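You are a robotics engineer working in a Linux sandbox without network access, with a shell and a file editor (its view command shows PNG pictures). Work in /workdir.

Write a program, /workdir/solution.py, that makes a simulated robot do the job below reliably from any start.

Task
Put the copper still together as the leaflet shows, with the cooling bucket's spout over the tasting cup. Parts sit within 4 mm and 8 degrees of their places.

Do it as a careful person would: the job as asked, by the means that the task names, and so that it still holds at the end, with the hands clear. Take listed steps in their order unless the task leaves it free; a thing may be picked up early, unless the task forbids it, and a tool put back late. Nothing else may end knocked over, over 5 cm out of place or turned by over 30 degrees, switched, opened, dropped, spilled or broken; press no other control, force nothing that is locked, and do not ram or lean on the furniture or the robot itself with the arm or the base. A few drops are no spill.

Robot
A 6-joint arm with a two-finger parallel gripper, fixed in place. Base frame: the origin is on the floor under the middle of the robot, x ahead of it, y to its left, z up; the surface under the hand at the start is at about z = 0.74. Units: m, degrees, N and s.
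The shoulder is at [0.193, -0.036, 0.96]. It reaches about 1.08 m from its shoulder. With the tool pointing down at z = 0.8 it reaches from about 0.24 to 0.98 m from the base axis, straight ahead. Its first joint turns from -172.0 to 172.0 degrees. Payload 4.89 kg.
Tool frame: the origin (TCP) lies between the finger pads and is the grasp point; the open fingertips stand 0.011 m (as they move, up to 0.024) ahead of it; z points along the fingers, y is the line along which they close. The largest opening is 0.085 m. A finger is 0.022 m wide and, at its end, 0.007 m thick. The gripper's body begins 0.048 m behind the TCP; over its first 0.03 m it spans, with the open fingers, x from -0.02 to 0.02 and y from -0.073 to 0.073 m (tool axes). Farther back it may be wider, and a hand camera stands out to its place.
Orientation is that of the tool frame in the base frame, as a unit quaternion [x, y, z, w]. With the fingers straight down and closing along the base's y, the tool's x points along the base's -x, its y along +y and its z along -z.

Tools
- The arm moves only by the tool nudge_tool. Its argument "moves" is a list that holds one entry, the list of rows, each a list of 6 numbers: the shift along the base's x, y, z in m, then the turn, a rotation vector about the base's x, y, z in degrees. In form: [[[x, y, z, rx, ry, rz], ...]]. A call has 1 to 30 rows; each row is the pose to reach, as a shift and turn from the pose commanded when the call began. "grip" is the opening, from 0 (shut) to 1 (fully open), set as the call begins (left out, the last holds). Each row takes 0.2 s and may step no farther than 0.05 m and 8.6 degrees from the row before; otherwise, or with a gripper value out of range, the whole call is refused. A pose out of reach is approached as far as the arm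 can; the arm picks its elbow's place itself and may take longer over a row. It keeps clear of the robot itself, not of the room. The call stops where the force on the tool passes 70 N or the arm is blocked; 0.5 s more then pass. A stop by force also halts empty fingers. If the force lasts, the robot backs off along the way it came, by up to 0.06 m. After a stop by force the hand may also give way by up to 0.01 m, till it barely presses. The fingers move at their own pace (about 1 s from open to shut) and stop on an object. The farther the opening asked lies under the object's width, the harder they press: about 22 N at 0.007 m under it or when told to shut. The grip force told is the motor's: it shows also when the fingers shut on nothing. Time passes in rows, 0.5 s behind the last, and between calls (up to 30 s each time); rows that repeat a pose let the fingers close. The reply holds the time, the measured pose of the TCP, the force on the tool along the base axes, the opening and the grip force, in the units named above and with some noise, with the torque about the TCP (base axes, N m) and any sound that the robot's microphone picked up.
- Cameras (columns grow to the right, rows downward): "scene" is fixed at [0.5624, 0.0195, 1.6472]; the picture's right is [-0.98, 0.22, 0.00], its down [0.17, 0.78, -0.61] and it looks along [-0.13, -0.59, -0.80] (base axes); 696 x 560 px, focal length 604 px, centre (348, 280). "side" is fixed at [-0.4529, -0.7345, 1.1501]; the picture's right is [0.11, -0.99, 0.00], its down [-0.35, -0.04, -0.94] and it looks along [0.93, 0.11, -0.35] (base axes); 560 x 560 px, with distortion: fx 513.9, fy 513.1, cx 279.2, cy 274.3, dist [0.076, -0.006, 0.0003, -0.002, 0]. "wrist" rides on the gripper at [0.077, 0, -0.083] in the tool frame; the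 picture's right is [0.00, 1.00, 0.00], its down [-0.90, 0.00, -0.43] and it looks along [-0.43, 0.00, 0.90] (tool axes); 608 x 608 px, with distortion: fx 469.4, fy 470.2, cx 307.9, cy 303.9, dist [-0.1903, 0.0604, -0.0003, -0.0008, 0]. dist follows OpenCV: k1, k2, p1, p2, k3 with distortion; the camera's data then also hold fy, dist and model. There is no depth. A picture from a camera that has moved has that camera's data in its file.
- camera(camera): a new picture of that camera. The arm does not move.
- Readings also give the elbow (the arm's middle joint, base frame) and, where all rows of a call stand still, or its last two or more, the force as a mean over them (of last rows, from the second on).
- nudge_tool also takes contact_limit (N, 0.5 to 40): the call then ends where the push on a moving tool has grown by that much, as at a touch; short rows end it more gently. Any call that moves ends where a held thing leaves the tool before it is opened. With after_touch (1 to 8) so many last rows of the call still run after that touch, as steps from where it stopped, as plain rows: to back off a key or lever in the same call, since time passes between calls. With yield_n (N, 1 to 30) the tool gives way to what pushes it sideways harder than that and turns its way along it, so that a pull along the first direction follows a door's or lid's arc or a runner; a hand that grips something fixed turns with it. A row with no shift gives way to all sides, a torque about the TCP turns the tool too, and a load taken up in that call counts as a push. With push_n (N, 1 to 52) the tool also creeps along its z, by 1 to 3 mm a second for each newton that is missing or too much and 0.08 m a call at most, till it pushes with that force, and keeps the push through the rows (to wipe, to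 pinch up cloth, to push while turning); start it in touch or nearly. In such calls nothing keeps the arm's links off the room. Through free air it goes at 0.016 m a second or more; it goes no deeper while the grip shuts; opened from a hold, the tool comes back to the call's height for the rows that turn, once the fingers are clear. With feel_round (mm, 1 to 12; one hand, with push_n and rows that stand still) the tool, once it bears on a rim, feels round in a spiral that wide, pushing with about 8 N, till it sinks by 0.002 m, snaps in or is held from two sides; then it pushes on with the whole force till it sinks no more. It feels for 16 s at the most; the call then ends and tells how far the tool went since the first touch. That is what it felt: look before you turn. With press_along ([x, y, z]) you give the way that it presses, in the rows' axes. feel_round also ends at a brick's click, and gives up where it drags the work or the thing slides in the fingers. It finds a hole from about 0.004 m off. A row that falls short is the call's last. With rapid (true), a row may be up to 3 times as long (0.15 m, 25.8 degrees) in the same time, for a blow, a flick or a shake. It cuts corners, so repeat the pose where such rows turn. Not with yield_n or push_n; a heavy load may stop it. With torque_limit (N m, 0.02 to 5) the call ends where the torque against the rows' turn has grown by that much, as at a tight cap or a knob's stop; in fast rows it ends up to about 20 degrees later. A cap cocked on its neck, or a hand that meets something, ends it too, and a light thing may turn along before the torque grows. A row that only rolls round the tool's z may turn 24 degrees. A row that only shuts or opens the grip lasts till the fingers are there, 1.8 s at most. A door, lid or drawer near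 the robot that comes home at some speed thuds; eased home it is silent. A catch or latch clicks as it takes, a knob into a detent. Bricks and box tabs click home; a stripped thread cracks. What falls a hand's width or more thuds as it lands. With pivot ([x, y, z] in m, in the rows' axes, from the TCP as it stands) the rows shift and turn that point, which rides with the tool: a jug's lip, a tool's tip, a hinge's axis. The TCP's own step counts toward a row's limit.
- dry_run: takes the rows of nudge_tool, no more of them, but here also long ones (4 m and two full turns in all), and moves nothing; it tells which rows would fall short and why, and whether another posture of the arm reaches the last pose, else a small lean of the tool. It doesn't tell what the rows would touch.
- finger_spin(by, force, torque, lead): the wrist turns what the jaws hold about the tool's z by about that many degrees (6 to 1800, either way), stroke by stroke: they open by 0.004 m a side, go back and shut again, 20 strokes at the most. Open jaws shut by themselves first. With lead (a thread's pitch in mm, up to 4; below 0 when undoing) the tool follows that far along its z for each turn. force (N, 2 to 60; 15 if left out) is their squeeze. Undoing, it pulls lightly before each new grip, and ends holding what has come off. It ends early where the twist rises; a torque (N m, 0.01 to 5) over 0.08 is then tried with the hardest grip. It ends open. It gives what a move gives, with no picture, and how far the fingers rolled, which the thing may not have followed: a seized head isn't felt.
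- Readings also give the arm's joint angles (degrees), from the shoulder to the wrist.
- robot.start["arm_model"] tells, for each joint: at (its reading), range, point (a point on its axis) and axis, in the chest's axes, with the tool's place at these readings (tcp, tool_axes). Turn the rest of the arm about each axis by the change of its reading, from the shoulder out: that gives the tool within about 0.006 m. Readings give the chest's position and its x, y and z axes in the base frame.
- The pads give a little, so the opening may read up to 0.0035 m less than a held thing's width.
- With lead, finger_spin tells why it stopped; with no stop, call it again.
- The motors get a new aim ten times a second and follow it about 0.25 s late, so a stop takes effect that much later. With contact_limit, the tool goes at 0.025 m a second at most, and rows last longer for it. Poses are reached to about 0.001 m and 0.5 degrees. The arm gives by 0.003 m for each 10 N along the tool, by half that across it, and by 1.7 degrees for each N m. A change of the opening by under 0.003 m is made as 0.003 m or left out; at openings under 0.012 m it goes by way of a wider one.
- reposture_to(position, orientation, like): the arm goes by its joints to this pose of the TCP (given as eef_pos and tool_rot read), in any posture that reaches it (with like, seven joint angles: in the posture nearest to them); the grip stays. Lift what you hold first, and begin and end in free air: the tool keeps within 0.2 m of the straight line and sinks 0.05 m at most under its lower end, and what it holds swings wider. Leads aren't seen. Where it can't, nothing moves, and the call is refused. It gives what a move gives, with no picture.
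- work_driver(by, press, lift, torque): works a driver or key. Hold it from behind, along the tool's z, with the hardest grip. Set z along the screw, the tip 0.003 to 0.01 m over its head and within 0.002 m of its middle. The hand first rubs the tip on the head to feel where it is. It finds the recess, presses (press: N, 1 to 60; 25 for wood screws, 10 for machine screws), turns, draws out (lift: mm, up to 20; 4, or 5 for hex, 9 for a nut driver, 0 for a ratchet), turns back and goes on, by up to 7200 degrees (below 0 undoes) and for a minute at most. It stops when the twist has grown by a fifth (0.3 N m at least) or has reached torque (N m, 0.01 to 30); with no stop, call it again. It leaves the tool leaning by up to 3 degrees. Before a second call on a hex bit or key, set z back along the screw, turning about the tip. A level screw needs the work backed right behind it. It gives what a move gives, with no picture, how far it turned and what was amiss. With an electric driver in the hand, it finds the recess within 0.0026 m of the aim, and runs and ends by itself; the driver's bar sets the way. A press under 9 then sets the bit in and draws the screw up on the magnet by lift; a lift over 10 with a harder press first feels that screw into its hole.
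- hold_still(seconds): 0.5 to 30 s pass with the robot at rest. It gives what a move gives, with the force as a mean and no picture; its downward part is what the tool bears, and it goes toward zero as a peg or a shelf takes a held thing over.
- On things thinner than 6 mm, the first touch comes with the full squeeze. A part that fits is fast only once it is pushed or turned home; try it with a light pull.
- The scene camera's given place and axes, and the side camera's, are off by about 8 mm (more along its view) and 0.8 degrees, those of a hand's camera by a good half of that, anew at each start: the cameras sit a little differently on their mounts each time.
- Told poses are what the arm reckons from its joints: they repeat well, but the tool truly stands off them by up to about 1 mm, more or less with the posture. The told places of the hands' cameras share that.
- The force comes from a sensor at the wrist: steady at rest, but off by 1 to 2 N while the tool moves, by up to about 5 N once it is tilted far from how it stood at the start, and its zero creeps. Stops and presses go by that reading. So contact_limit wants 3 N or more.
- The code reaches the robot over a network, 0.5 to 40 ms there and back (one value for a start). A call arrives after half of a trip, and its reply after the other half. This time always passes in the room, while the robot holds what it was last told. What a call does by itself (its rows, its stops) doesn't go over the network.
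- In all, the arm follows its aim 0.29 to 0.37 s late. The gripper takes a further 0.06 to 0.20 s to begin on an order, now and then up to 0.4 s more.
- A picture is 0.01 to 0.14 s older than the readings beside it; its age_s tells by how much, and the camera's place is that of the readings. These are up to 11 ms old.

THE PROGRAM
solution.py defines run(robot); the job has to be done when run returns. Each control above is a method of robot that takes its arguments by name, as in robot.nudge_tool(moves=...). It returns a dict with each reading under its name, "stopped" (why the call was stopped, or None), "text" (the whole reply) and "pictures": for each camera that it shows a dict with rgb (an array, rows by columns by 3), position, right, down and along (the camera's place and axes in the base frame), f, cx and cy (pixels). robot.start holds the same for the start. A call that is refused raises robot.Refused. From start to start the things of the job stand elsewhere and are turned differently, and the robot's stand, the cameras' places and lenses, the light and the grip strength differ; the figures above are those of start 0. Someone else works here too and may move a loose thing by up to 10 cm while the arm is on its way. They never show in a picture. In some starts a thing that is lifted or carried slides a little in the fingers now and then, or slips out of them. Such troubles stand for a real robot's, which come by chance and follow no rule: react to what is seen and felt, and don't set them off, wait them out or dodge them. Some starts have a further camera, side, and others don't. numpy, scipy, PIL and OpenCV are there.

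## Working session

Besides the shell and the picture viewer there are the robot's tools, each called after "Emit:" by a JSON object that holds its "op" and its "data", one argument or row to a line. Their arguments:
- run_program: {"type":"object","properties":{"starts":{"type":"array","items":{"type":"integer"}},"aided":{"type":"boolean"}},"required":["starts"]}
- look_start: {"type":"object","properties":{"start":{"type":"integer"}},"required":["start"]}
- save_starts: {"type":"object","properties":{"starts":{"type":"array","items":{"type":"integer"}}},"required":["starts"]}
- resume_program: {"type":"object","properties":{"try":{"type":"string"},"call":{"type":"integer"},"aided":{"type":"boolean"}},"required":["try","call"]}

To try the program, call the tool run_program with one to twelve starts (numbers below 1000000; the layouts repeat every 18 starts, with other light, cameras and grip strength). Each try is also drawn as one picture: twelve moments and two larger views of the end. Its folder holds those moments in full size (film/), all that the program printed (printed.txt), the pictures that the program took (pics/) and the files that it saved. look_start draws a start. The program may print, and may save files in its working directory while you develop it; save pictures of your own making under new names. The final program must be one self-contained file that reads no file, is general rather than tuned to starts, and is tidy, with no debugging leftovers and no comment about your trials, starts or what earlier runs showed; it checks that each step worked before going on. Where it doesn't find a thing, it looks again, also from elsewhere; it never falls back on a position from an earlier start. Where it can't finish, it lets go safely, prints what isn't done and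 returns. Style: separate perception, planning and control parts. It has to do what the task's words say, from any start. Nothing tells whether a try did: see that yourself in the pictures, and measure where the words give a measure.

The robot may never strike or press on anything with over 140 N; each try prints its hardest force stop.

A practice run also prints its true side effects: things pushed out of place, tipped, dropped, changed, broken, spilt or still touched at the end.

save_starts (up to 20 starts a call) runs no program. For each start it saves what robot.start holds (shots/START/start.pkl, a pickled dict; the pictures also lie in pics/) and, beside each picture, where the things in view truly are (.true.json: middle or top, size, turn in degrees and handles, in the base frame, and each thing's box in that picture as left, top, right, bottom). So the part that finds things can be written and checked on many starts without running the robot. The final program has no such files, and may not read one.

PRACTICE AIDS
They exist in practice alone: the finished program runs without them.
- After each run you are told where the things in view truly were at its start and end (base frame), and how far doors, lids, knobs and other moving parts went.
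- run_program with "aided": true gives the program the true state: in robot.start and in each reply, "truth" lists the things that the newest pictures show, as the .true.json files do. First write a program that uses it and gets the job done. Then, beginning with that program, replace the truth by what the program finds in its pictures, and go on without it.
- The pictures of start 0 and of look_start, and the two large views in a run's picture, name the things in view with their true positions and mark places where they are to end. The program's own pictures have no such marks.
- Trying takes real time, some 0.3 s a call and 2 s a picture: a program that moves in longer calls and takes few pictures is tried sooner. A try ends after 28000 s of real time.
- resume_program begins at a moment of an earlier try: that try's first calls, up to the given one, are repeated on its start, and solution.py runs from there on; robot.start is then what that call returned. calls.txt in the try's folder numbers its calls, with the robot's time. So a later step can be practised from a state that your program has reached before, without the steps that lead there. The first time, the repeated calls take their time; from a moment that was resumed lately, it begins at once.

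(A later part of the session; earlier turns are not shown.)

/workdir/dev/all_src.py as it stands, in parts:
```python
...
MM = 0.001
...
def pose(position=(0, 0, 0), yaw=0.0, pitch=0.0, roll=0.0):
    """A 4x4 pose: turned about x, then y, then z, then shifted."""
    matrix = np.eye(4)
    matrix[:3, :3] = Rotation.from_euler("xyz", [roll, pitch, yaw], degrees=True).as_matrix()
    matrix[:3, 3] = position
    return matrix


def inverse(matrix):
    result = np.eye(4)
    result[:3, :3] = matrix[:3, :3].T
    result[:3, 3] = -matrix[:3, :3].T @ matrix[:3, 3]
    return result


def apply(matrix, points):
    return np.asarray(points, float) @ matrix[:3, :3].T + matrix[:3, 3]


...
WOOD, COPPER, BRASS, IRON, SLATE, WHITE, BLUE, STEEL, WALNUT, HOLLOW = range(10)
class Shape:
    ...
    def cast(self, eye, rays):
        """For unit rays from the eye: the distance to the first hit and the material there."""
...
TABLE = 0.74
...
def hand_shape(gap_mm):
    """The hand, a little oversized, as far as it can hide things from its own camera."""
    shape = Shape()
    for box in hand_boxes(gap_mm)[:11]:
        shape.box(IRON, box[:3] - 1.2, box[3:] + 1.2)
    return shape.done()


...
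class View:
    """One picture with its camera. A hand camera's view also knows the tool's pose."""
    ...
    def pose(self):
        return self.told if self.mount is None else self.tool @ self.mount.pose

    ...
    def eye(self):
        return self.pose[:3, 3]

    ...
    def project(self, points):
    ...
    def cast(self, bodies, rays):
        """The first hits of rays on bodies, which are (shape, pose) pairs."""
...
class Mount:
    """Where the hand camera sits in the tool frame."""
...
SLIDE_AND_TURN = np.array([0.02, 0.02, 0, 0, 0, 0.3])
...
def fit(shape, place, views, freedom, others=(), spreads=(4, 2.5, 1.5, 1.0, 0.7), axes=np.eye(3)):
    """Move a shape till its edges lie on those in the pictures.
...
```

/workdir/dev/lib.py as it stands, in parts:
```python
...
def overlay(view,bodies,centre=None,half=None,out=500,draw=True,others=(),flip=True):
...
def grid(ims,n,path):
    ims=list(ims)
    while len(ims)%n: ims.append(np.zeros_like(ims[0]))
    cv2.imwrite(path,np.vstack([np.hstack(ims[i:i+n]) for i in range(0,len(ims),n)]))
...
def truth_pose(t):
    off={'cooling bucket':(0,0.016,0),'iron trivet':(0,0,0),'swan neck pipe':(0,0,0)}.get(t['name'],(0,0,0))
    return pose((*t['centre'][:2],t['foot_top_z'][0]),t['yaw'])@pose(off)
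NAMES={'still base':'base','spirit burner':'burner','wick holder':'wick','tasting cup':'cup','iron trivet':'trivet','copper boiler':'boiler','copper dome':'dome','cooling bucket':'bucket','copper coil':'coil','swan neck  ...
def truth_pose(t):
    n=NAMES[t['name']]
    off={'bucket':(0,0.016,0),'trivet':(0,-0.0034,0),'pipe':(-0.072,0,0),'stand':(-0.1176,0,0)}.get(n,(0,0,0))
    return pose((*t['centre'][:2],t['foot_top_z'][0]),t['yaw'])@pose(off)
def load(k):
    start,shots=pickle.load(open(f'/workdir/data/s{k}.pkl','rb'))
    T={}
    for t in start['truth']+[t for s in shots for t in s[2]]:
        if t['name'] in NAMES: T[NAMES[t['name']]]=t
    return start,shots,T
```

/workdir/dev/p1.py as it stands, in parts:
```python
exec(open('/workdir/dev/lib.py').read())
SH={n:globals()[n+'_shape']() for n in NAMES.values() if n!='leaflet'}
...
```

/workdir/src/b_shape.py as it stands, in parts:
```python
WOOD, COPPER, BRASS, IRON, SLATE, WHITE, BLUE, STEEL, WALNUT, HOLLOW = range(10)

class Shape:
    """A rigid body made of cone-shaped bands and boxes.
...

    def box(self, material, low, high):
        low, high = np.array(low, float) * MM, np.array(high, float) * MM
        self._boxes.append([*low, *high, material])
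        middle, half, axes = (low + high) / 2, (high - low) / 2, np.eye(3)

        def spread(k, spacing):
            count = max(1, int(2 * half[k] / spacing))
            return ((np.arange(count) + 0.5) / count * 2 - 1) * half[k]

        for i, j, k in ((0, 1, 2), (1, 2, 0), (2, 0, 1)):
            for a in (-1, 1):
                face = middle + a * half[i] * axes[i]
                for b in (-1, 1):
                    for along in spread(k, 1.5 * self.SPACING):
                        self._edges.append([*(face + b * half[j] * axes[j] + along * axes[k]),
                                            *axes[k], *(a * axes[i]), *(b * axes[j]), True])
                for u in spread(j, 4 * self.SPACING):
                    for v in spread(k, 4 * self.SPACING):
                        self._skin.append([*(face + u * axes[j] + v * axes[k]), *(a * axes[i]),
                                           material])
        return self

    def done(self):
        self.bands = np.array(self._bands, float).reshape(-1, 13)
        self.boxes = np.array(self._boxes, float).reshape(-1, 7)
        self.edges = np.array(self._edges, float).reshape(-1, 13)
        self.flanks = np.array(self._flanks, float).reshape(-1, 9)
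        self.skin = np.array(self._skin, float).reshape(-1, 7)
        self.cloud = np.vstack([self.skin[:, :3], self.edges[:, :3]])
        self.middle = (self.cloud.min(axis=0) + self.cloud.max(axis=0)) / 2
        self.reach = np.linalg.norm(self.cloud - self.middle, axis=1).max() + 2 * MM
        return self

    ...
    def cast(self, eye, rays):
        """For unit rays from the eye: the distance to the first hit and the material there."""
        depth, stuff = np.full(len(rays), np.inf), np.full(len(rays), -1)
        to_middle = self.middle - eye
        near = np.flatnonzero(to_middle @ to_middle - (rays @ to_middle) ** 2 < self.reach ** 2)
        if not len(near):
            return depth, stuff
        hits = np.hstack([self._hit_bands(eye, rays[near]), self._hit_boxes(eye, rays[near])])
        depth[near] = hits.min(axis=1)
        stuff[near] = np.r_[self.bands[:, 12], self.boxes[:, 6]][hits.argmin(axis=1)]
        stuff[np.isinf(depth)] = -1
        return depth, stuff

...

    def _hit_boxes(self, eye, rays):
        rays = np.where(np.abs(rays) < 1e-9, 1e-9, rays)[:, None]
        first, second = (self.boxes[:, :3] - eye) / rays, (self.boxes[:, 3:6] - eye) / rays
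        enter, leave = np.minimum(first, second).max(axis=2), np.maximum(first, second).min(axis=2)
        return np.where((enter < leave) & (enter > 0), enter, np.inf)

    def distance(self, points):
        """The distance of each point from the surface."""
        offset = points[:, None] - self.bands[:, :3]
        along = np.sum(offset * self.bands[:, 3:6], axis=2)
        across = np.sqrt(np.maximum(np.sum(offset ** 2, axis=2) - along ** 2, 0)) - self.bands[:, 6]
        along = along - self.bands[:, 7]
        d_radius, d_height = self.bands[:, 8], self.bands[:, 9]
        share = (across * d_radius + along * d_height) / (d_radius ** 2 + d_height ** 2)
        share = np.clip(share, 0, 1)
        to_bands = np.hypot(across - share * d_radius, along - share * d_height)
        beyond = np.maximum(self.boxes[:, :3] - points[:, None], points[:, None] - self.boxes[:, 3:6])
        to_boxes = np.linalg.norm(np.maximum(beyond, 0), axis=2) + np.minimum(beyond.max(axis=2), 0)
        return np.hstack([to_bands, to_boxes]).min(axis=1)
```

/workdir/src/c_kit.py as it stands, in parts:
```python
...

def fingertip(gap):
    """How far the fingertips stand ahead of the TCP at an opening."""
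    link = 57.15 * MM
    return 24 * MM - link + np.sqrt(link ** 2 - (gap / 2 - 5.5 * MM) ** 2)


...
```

View /tmp/a.png

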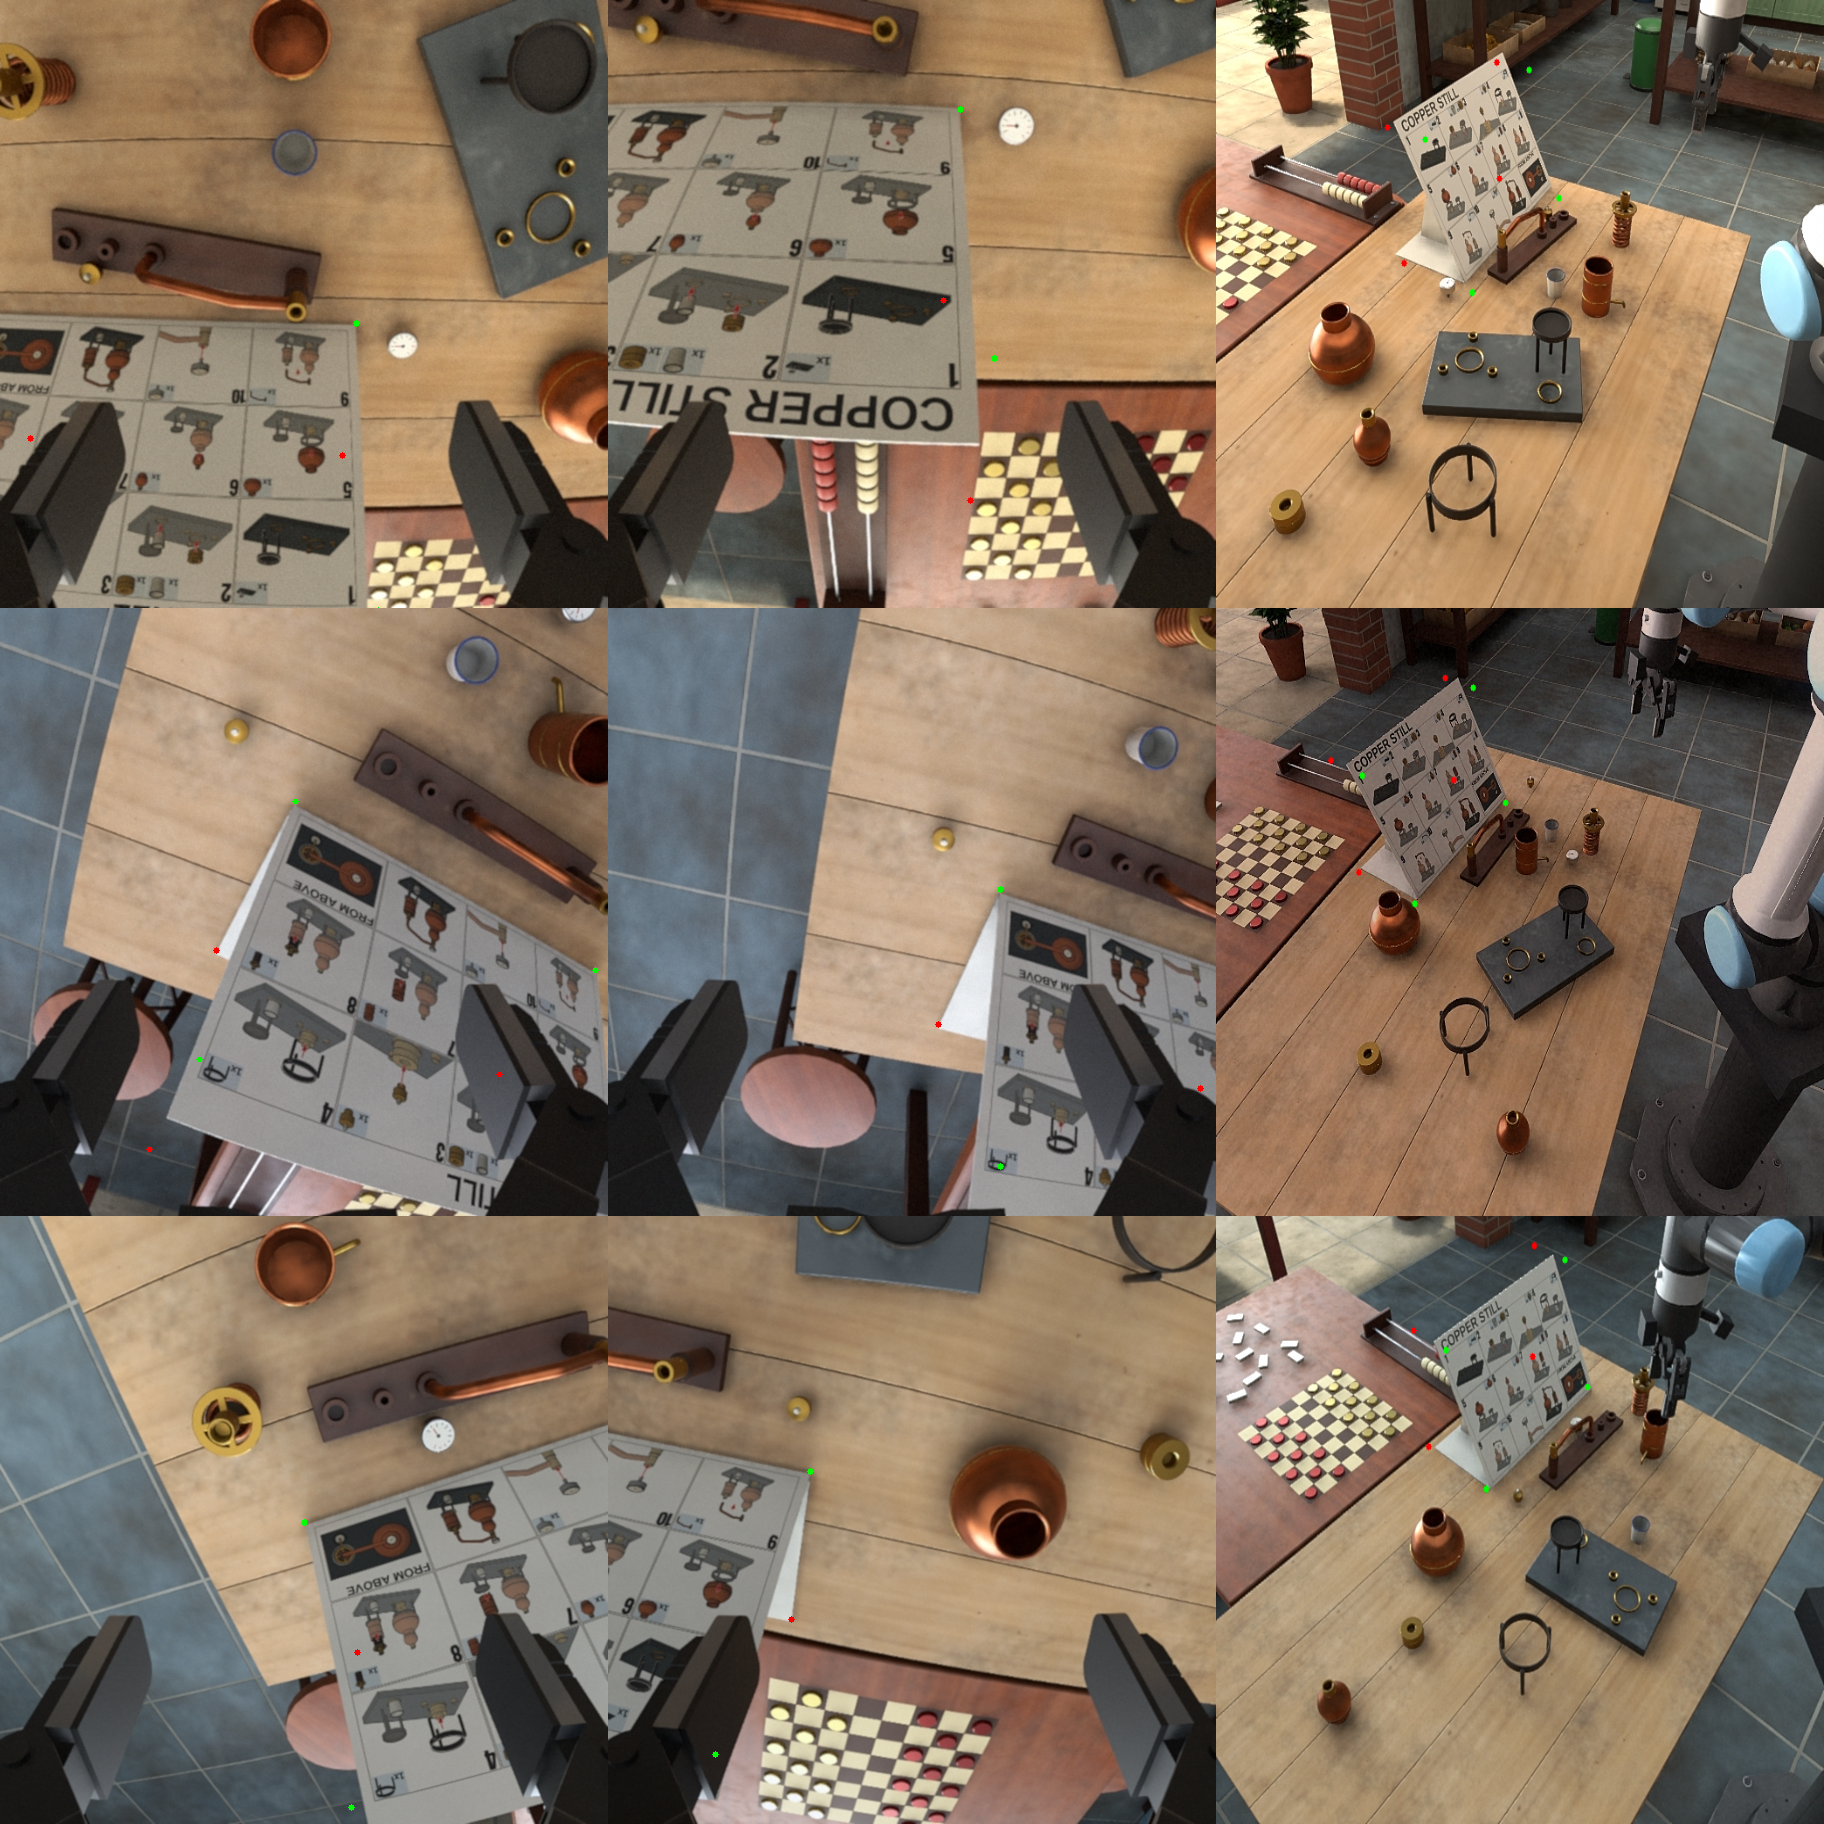

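```bash
cd /workdir; python - <<'E'
import re
s=open('src/b_shape.py').read()
old=s[s.index("    def box(self"):s.index("    def done(self)")]
new='''    def box(self, material, low, high, lean=0.0):
        """Add a box, leaning back about the x axis by the given angle."""
        low, high = np.array(low, float) * MM, np.array(high, float) * MM
        axes = pose(roll=-lean)[:3, :3].T
        middle, half = (low + high) / 2 @ axes, (high - low) / 2
        self._boxes.append([*middle, *half, *axes.ravel(), material])

        def spread(k, spacing):
            count = int(np.clip(2 * half[k] / spacing, 1, 90))
            return ((np.arange(count) + 0.5) / count * 2 - 1) * half[k]

        for i, j, k in ((0, 1, 2), (1, 2, 0), (2, 0, 1)):
            for a in (-1, 1):
                face = middle + a * half[i] * axes[i]
                for b in (-1, 1):
                    for along in spread(k, 1.5 * self.SPACING):
                        self._edges.append([*(face + b * half[j] * axes[j] + along * axes[k]),
                                            *axes[k], *(a * axes[i]), *(b * axes[j]), True])
                for u in spread(j, 4 * self.SPACING):
                    for v in spread(k, 4 * self.SPACING):
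                        self._skin.append([*(face + u * axes[j] + v * axes[k]), *(a * axes[i]),
                                           material])
        return self

'''
s=s.replace(old,new)
s=s.replace("reshape(-1, 7)\n        self.edges","reshape(-1, 16)\n        self.edges")
s=s.replace("np.r_[self.bands[:, 12], self.boxes[:, 6]]","np.r_[self.bands[:, -1], self.boxes[:, -1]]")
old=s[s.index("    def _hit_boxes"):s.index("    def distance")]
new='''    def _in_boxes(self, vectors):
        """Vectors, one for each box, in the axes of their boxes."""
        return np.einsum("bij,...bj->...bi", self.boxes[:, 6:15].reshape(-1, 3, 3), vectors)

    def _hit_boxes(self, eye, rays):
        rays = self._in_boxes(np.repeat(rays[:, None], len(self.boxes), axis=1))
        rays = np.where(np.abs(rays) < 1e-9, 1e-9, rays)
        middle = self._in_boxes(self.boxes[:, :3] - eye) / rays
        half = self.boxes[:, 3:6] / np.abs(rays)
        enter, leave = (middle - half).max(axis=2), (middle + half).min(axis=2)
        return np.where((enter < leave) & (enter > 0), enter, np.inf)

'''
s=s.replace(old,new)
s=s.replace("        beyond = np.maximum(self.boxes[:, :3] - points[:, None], points[:, None] - self.boxes[:, 3:6])\n","        beyond = np.abs(self._in_boxes(points[:, None] - self.boxes[:, :3])) - self.boxes[:, 3:6]\n")
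s=s.replace("WALNUT, HOLLOW = range(10)","WALNUT, HOLLOW, PAPER = range(11)")
open('src/b_shape.py','w').write(s)
s=open('src/c_kit.py').read()
s=s.replace('''def fingertip(gap)''','''def leaflet_shape():
    shape = Shape().box(PAPER, (-210, -1, 1), (210, 1, 306), lean=30)
    return shape.box(PAPER, (-210, 2, 0), (210, 191, 2)).done()


def fingertip(gap)''')
open('src/c_kit.py','w').write(s)
s=open('dev/lib.py').read()
s=s.replace("'stand':(-0.1176,0,0)}","'stand':(-0.1176,0,0),'leaflet':(0,-0.095,0)}")
open('dev/lib.py','w').write(s)
E
cat > dev/v3.py <<'E'
exec(open('/workdir/dev/lib.py').read())
ims=[];S=leaflet_shape()
for k in (27,25,30):
    start,shots,T=load(k);m=Mount();m.pose,Q=pickle.load(open(f'/workdir/data/fit{k}.pkl','rb'))
    L=truth_pose(T['leaflet'])
    V=[View(s[1],m,0.085) for s in shots]
    L2=fit(S,L,V,SLIDE_AND_TURN);print((inverse(L)@L2)[:3,3]/MM)
    corner=apply(L,[(-0.21,0.15,0.26),(0.21,0.15,0.26)])
    V=sorted(V,key=lambda v:min(np.linalg.norm(v.project(c)-[304,330]) for c in corner))[:2]
    for v in V: ims.append(overlay(v,[(S,L2)],np.array([304,304]),304,608))
grid(ims,3,'/tmp/a.png')
E
python dev/v3.py
```

```text
[ 2.60171185 -1.98048732  0.        ]
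[0.62763154 1.34640442 0.        ]
[0.15788995 0.20689713 0.        ]
```

View /tmp/a.png

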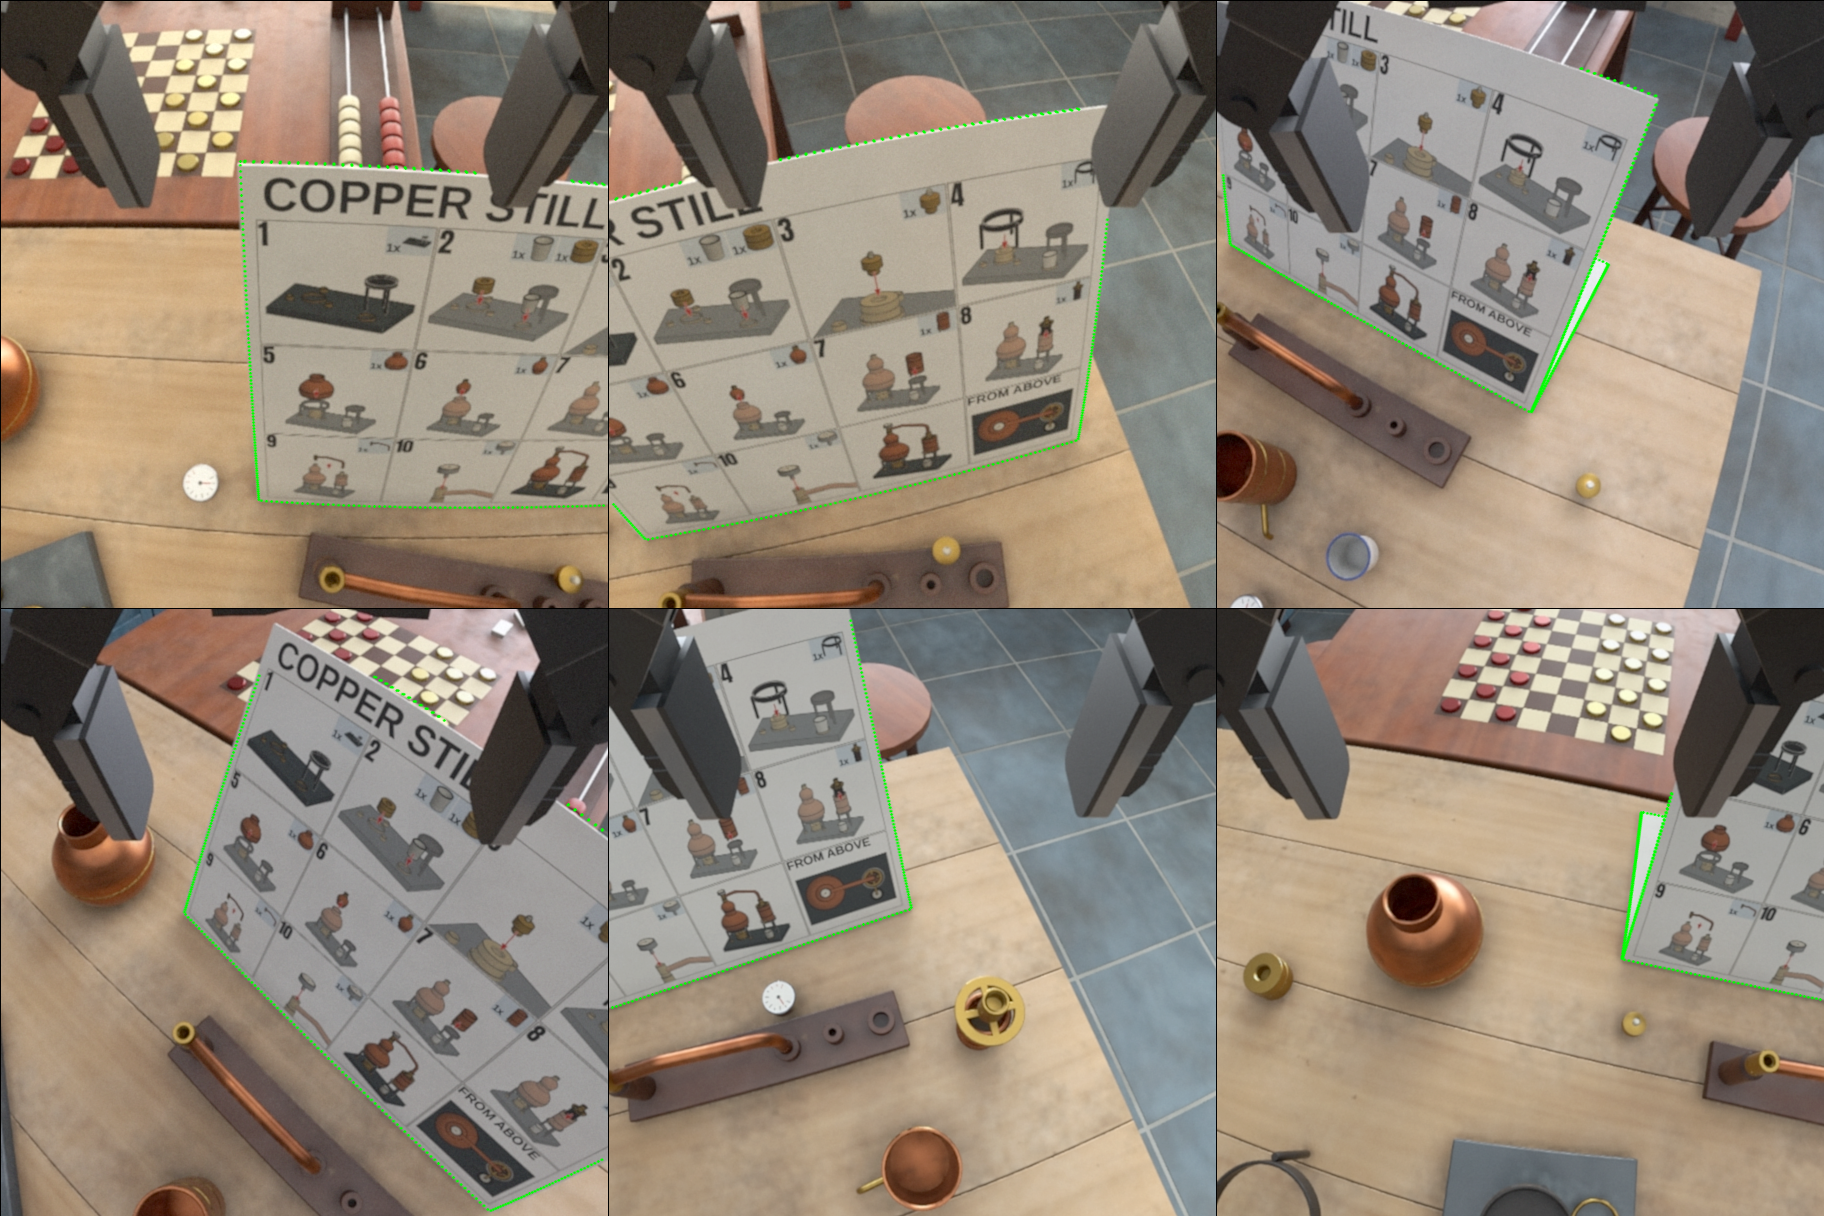

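```bash
cd /workdir; cat > dev/p2.py <<'E'
exec(open('/workdir/dev/lib.py').read())
SH={n:globals()[n+'_shape']() for n in NAMES.values()}
rows=[];rng=np.random.default_rng(0)
for k in map(int,sys.argv[1:]):
    start,shots,T=load(k);m=Mount();m.pose,Q=pickle.load(open(f'/workdir/data/fit{k}.pkl','rb'))
    V=[View(s[1],m,0.085) for s in shots]
    if 'leaflet' in T: Q['leaflet']=fit(SH['leaflet'],truth_pose(T['leaflet']),V,SLIDE_AND_TURN)
    pickle.dump((m.pose,Q),open(f'/workdir/data/fit{k}.pkl','wb'))
    C=np.array([Q[n][:2,3] for n in Q if n!='leaflet'])
    hull=cv2.convexHull((C*1000).astype(np.float32))
    for i,v in enumerate(V):
        g=np.stack(np.meshgrid(np.arange(2,606,4),np.arange(2,606,4)),-1);px=g.reshape(-1,2);rays=v.rays(px)
        depth,stuff=np.full(len(rays),np.inf),np.full(len(rays),-1);who=stuff.copy()
        for j,n in enumerate(SH):
            if n not in Q: continue
            d,s=v.cast([(SH[n],Q[n])],rays);w=d<depth;depth[w]=d[w];stuff[w]=s[w];who[w]=j
        hand=np.isfinite(v.cast([(hand_shape(85),v.tool)],rays)[0]).reshape(g.shape[:2])
        hand=ndimage.binary_dilation(hand,iterations=3).ravel()
        hit=v.eye+rays*((TABLE-v.eye[2])/np.minimum(rays[:,2],-1e-3))[:,None]
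        ins=np.array([cv2.pointPolygonTest(hull,(float(a),float(b)),True) for a,b in hit[:,:2]*1000])
        stuff[(stuff<0)&(ins>-30)]=WOOD
        lab=stuff.reshape(g.shape[:2])
        rgb=cv2.GaussianBlur(v.rgb.astype(np.float32),(0,0),0.8)[px[:,1],px[:,0]]
        w=(stuff==WOOD)&~hand
        if w.sum()<1000: continue
        ref=np.median(rgb[w],axis=0)
        keep=~hand&((stuff>0)&(stuff!=PAPER)&(stuff!=SLATE)|(rng.random(len(px))<0.1))
        rows.append(np.c_[np.full(keep.sum(),k),np.full(keep.sum(),i),stuff[keep],who[keep],rgb[keep],np.tile(ref,(keep.sum(),1))])
np.save(f'/workdir/data/px{sys.argv[1]}.npy',np.vstack(rows).astype(np.float32))
E
export OMP_NUM_THREADS=1 OPENBLAS_NUM_THREADS=1; time (python dev/p2.py 18 19 20 21 22 23 24 25 26 > /tmp/o1 2>&1 &  python dev/p2.py 27 28 29 30 31 32 33 34 35 > /tmp/o2 2>&1; wait); cat /tmp/o1 /tmp/o2
cat > dev/v4.py <<'E'
exec(open('/workdir/dev/lib.py').read())
D=np.vstack([np.load(f'/workdir/data/px{k}.npy') for k in(18,27)])
L=np.log(D[:,4:7]+8)-np.log(D[:,7:10]+8)
F=np.c_[L[:,0]-L[:,1],L[:,2]-L[:,1],L[:,1]]
names='WOOD COPPER BRASS IRON SLATE WHITE BLUE STEEL WALNUT HOLLOW PAPER'.split()
ims=[]
for c in [0,1,2,3,4,5,6,7,8,9,10,-1]:
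    f=F[D[:,2]==c];print(names[c] if c>=0 else 'other',len(f),f.mean(0).round(2),f.std(0).round(2))
    pair=[]
    for a,b,ra,rb in((0,1,(-.7,1.1),(-1.,.8)),(0,2,(-.7,1.1),(-2.5,1))):
        H=np.histogram2d(f[:,b],f[:,a],150,[rb,ra])[0][::-1];im=cv2.applyColorMap((255*np.log1p(H)/np.log1p(H.max())).astype(np.uint8),cv2.COLORMAP_INFERNO);im=cv2.resize(im,(240,240))
        cv2.drawMarker(im,(int(240*-ra[0]/(ra[1]-ra[0])),int(240*rb[1]/(rb[1]-rb[0]))),(0,255,0),0,12);cv2.putText(im,names[c] if c>=0 else 'other',(120,15),0,0.5,(255,255,255));pair.append(im)
    ims.append(np.hstack(pair))
grid(ims,3,'/tmp/a.png')
for k in range(18,36):
    r=np.unique(D[D[:,0]==k][:,7:10],axis=0);l=np.log(r+8);print(k,r.mean(0).round(),r[:,1].min().round(),r[:,1].max().round(),(l[:,0]-l[:,1]).mean().round(2),(l[:,0]-l[:,1]).std().round(3),(l[:,2]-l[:,1]).mean().round(2),(l[:,2]-l[:,1]).std().round(3))
E
python dev/v4.py
```

```text
WOOD 175961 [ 0.    0.   -0.03] [0.02 0.03 0.16]
COPPER 123462 [ 0.4  -0.3  -0.93] [0.14 0.18 0.43]
BRASS 71780 [ 0.06 -0.38 -0.51] [0.12 0.23 0.52]
IRON 118886 [-0.12  0.19 -0.99] [0.07 0.1  0.36]
SLATE 60700 [-0.23  0.27 -0.4 ] [0.04 0.05 0.17]
WHITE 18501 [-0.15  0.19 -0.14] [0.06 0.08 0.43]
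BLUE 2510 [-0.2   0.41 -0.46] [0.05 0.07 0.15]
STEEL 2238 [-0.05  0.08 -0.31] [0.07 0.1  0.3 ]
WALNUT 94115 [ 0.08  0.13 -0.89] [0.09 0.09 0.35]
HOLLOW 29506 [ 0.7  -0.08 -1.97] [0.25 0.2  0.7 ]
PAPER 36763 [-0.15  0.19 -0.08] [0.08 0.05 0.36]
other 267727 [-0.06  0.07 -0.06] [0.12 0.12 0.27]
18 [152. 123.  89.] 104.0 145.0 0.2 0.009 -0.3 0.01
19 [186. 142. 101.] 123.0 172.0 0.26 0.007 -0.32 0.014
20 [166. 135.  98.] 124.0 156.0 0.2 0.005 -0.3 0.01
21 [169. 134.  96.] 110.0 151.0 0.22 0.008 -0.31 0.01
22 [145. 122.  97.] 107.0 139.0 0.16 0.007 -0.22 0.008
23 [161. 132. 100.] 120.0 152.0 0.19 0.006 -0.26 0.006
24 [158. 129.  96.] 119.0 148.0 0.19 0.006 -0.27 0.008
25 [154. 128. 102.] 107.0 151.0 0.18 0.007 -0.21 0.008
26 [187. 161. 125.] 144.0 178.0 0.14 0.004 -0.24 0.005
27 [166. 131.  91.] 108.0 153.0 0.23 0.007 -0.34 0.009
28 [116. 102.  79.] 93.0 113.0 0.12 0.005 -0.24 0.007
29 [172. 142. 107.] 128.0 164.0 0.18 0.005 -0.27 0.006
30 [152. 128. 100.] 113.0 155.0 0.16 0.006 -0.23 0.009
31 [192. 155. 111.] 139.0 171.0 0.2 0.003 -0.31 0.007
32 [149. 130. 104.] 110.0 148.0 0.13 0.007 -0.21 0.007
33 [150. 116.  79.] 99.0 132.0 0.24 0.005 -0.35 0.007
34 [151. 129.  99.] 113.0 145.0 0.15 0.005 -0.24 0.007
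35 [163. 128.  91.] 113.0 140.0 0.23 0.005 -0.32 0.008
real	0m21.889s
user	0m41.183s
sys	0m1.963s
```

View /tmp/a.png

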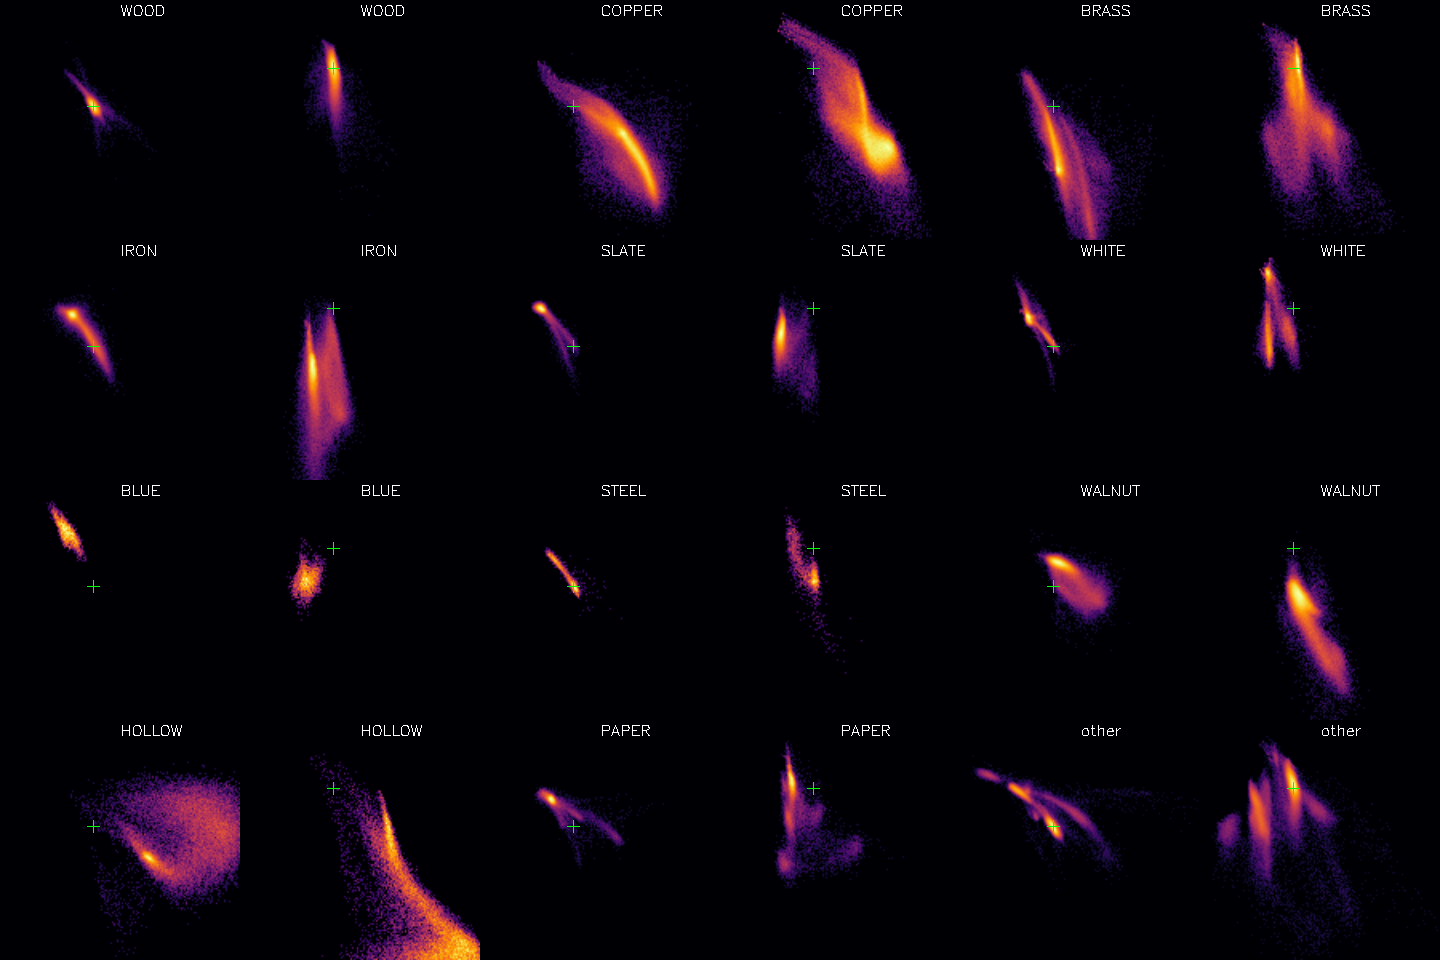

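```bash
cd /workdir; cat > dev/gmm.py <<'E'
import numpy as np
D=np.vstack([np.load(f'/workdir/data/px{k}.npy') for k in(18,27)])
L=np.log(D[:,4:7]+8)-np.log(D[:,7:10]+8)
F=np.c_[L[:,0]-L[:,1],L[:,2]-L[:,1],L[:,1]].astype(float)
rng=np.random.default_rng(1);c=D[:,2];who=D[:,3]
def pick(m,n): i=np.flatnonzero(m);return F[rng.choice(i,n)]
paper=(c==10)&(F[:,2]>-0.5)&(F[:,0]<-0.08)
sets={'WOOD':(pick(c==0,20000),1),'COPPER':(np.vstack([pick(c==1,16000),pick(c==9,4000)]),3),
'BRASS':(np.vstack([pick((c==2)&(who==w)&(F[:,0]<0.22)&(F[:,1]<-0.12),4000) for w in(0,1,2,8,9)]),2),
'IRON':(np.vstack([pick((c==3)&(who==0),8000),pick((c==3)&(who==4)&(F[:,2]<-0.7),12000)]),2),'SLATE':(pick((c==4)&(F[:,0]<-0.15),20000),1),
'WHITE':(np.vstack([pick((c==5)&(who==3),8000),pick((c==5)&(who==10),5000),pick(paper,7000)]),2),'BLUE':(pick(c==6,20000),1),'WALNUT':(pick(c==8,20000),2)}
for n,(X,K) in sets.items():
    o=np.argsort(X[:,2]);mu=np.array([X[p].mean(0) for p in np.array_split(o,K)]);S=np.array([np.cov(X.T)]*K);w=np.ones(K)/K
    for it in range(60):
        P=np.stack([w[k]*np.exp(-.5*np.einsum('ni,ij,nj->n',X-mu[k],np.linalg.inv(S[k]),X-mu[k]))/np.sqrt(np.linalg.det(S[k])) for k in range(K)],1)
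        R=P/(P.sum(1,keepdims=True)+0.3)
        w=R.sum(0)/R.sum();mu=R.T@X/R.sum(0)[:,None]
        S=np.array([((X-mu[k]).T*R[:,k])@(X-mu[k])/R[:,k].sum()+np.diag([.018,.022,.1])**2 for k in range(K)])
    for k in range(K):
        s=np.sqrt(np.diag(S[k]));C=S[k]/np.outer(s,s)
        f=lambda v,d=2:'('+', '.join(f'{x:.{d}f}' for x in v)+')'
        print(f"    ({n}, {w[k]:.1f}, {f(mu[k])}, {f(s,3)}, {f([C[0,1],C[0,2],C[1,2]],1)}),")
E
python dev/gmm.py
```

```text
    (WOOD, 1.0, (-0.00, 0.00, -0.02), (0.025, 0.035, 0.177), (-0.4, -0.2, -0.1)),
    (COPPER, 0.1, (0.81, -0.03, -2.35), (0.178, 0.189, 0.302), (-0.2, -0.1, -0.7)),
    (COPPER, 0.5, (0.49, -0.40, -1.16), (0.083, 0.138, 0.211), (-0.7, -0.4, 0.2)),
    (COPPER, 0.4, (0.31, -0.16, -0.61), (0.122, 0.109, 0.424), (-0.8, -0.6, 0.7)),
    (BRASS, 0.3, (0.12, -0.47, -0.84), (0.067, 0.191, 0.291), (-0.3, 0.1, 0.1)),
    (BRASS, 0.7, (0.03, -0.38, -0.11), (0.036, 0.109, 0.273), (-0.5, -0.3, -0.1)),
    (IRON, 0.6, (0.00, 0.03, -1.18), (0.060, 0.097, 0.316), (-0.8, -0.4, 0.3)),
    (IRON, 0.4, (-0.15, 0.23, -0.93), (0.029, 0.031, 0.266), (-0.3, -0.2, 0.2)),
    (SLATE, 1.0, (-0.24, 0.28, -0.39), (0.026, 0.028, 0.171), (-0.3, 0.1, -0.0)),
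    (WHITE, 0.2, (-0.08, 0.14, -0.35), (0.078, 0.117, 0.210), (-0.9, -0.0, 0.0)),
    (WHITE, 0.8, (-0.17, 0.21, 0.05), (0.027, 0.033, 0.390), (-0.3, -0.0, 0.3)),
    (BLUE, 1.0, (-0.20, 0.41, -0.46), (0.053, 0.077, 0.180), (-0.7, 0.2, -0.2)),
    (WALNUT, 0.2, (0.21, -0.02, -1.39), (0.097, 0.087, 0.353), (-0.5, -0.8, 0.4)),
    (WALNUT, 0.8, (0.05, 0.17, -0.74), (0.048, 0.036, 0.180), (-0.5, -0.4, 0.2)),
```

```bash
cd /workdir; ls src dev data | head -70
```

```text
data:
fit18.pkl
fit19.pkl
fit20.pkl
fit21.pkl
fit22.pkl
fit23.pkl
fit24.pkl
fit25.pkl
fit26.pkl
fit27.pkl
fit28.pkl
fit29.pkl
fit30.pkl
fit31.pkl
fit32.pkl
fit33.pkl
fit34.pkl
fit35.pkl
px18.npy
px27.npy
s18.pkl
s19.pkl
s20.pkl
s21.pkl
s22.pkl
s23.pkl
s24.pkl
s25.pkl
s26.pkl
s27.pkl
s28.pkl
s29.pkl
s30.pkl
s31.pkl
s32.pkl
s33.pkl
s34.pkl
s35.pkl

dev:
all_src.py
c_a.png
c_b.png
close5.pkl
collect.py
dims.py
explore_head.py
gmm.py
l.png
l_all.png
lib.py
m1.py
m2.pkl
m2.py
m2b.pkl
m2c.pkl
m2c.py
m3.py
m4.py
p1.py
p2.py
sh2.py
sh3.py
sheet.py
sheet0.png
sheet1.png
sheet2.png
t1.py
util.py
```

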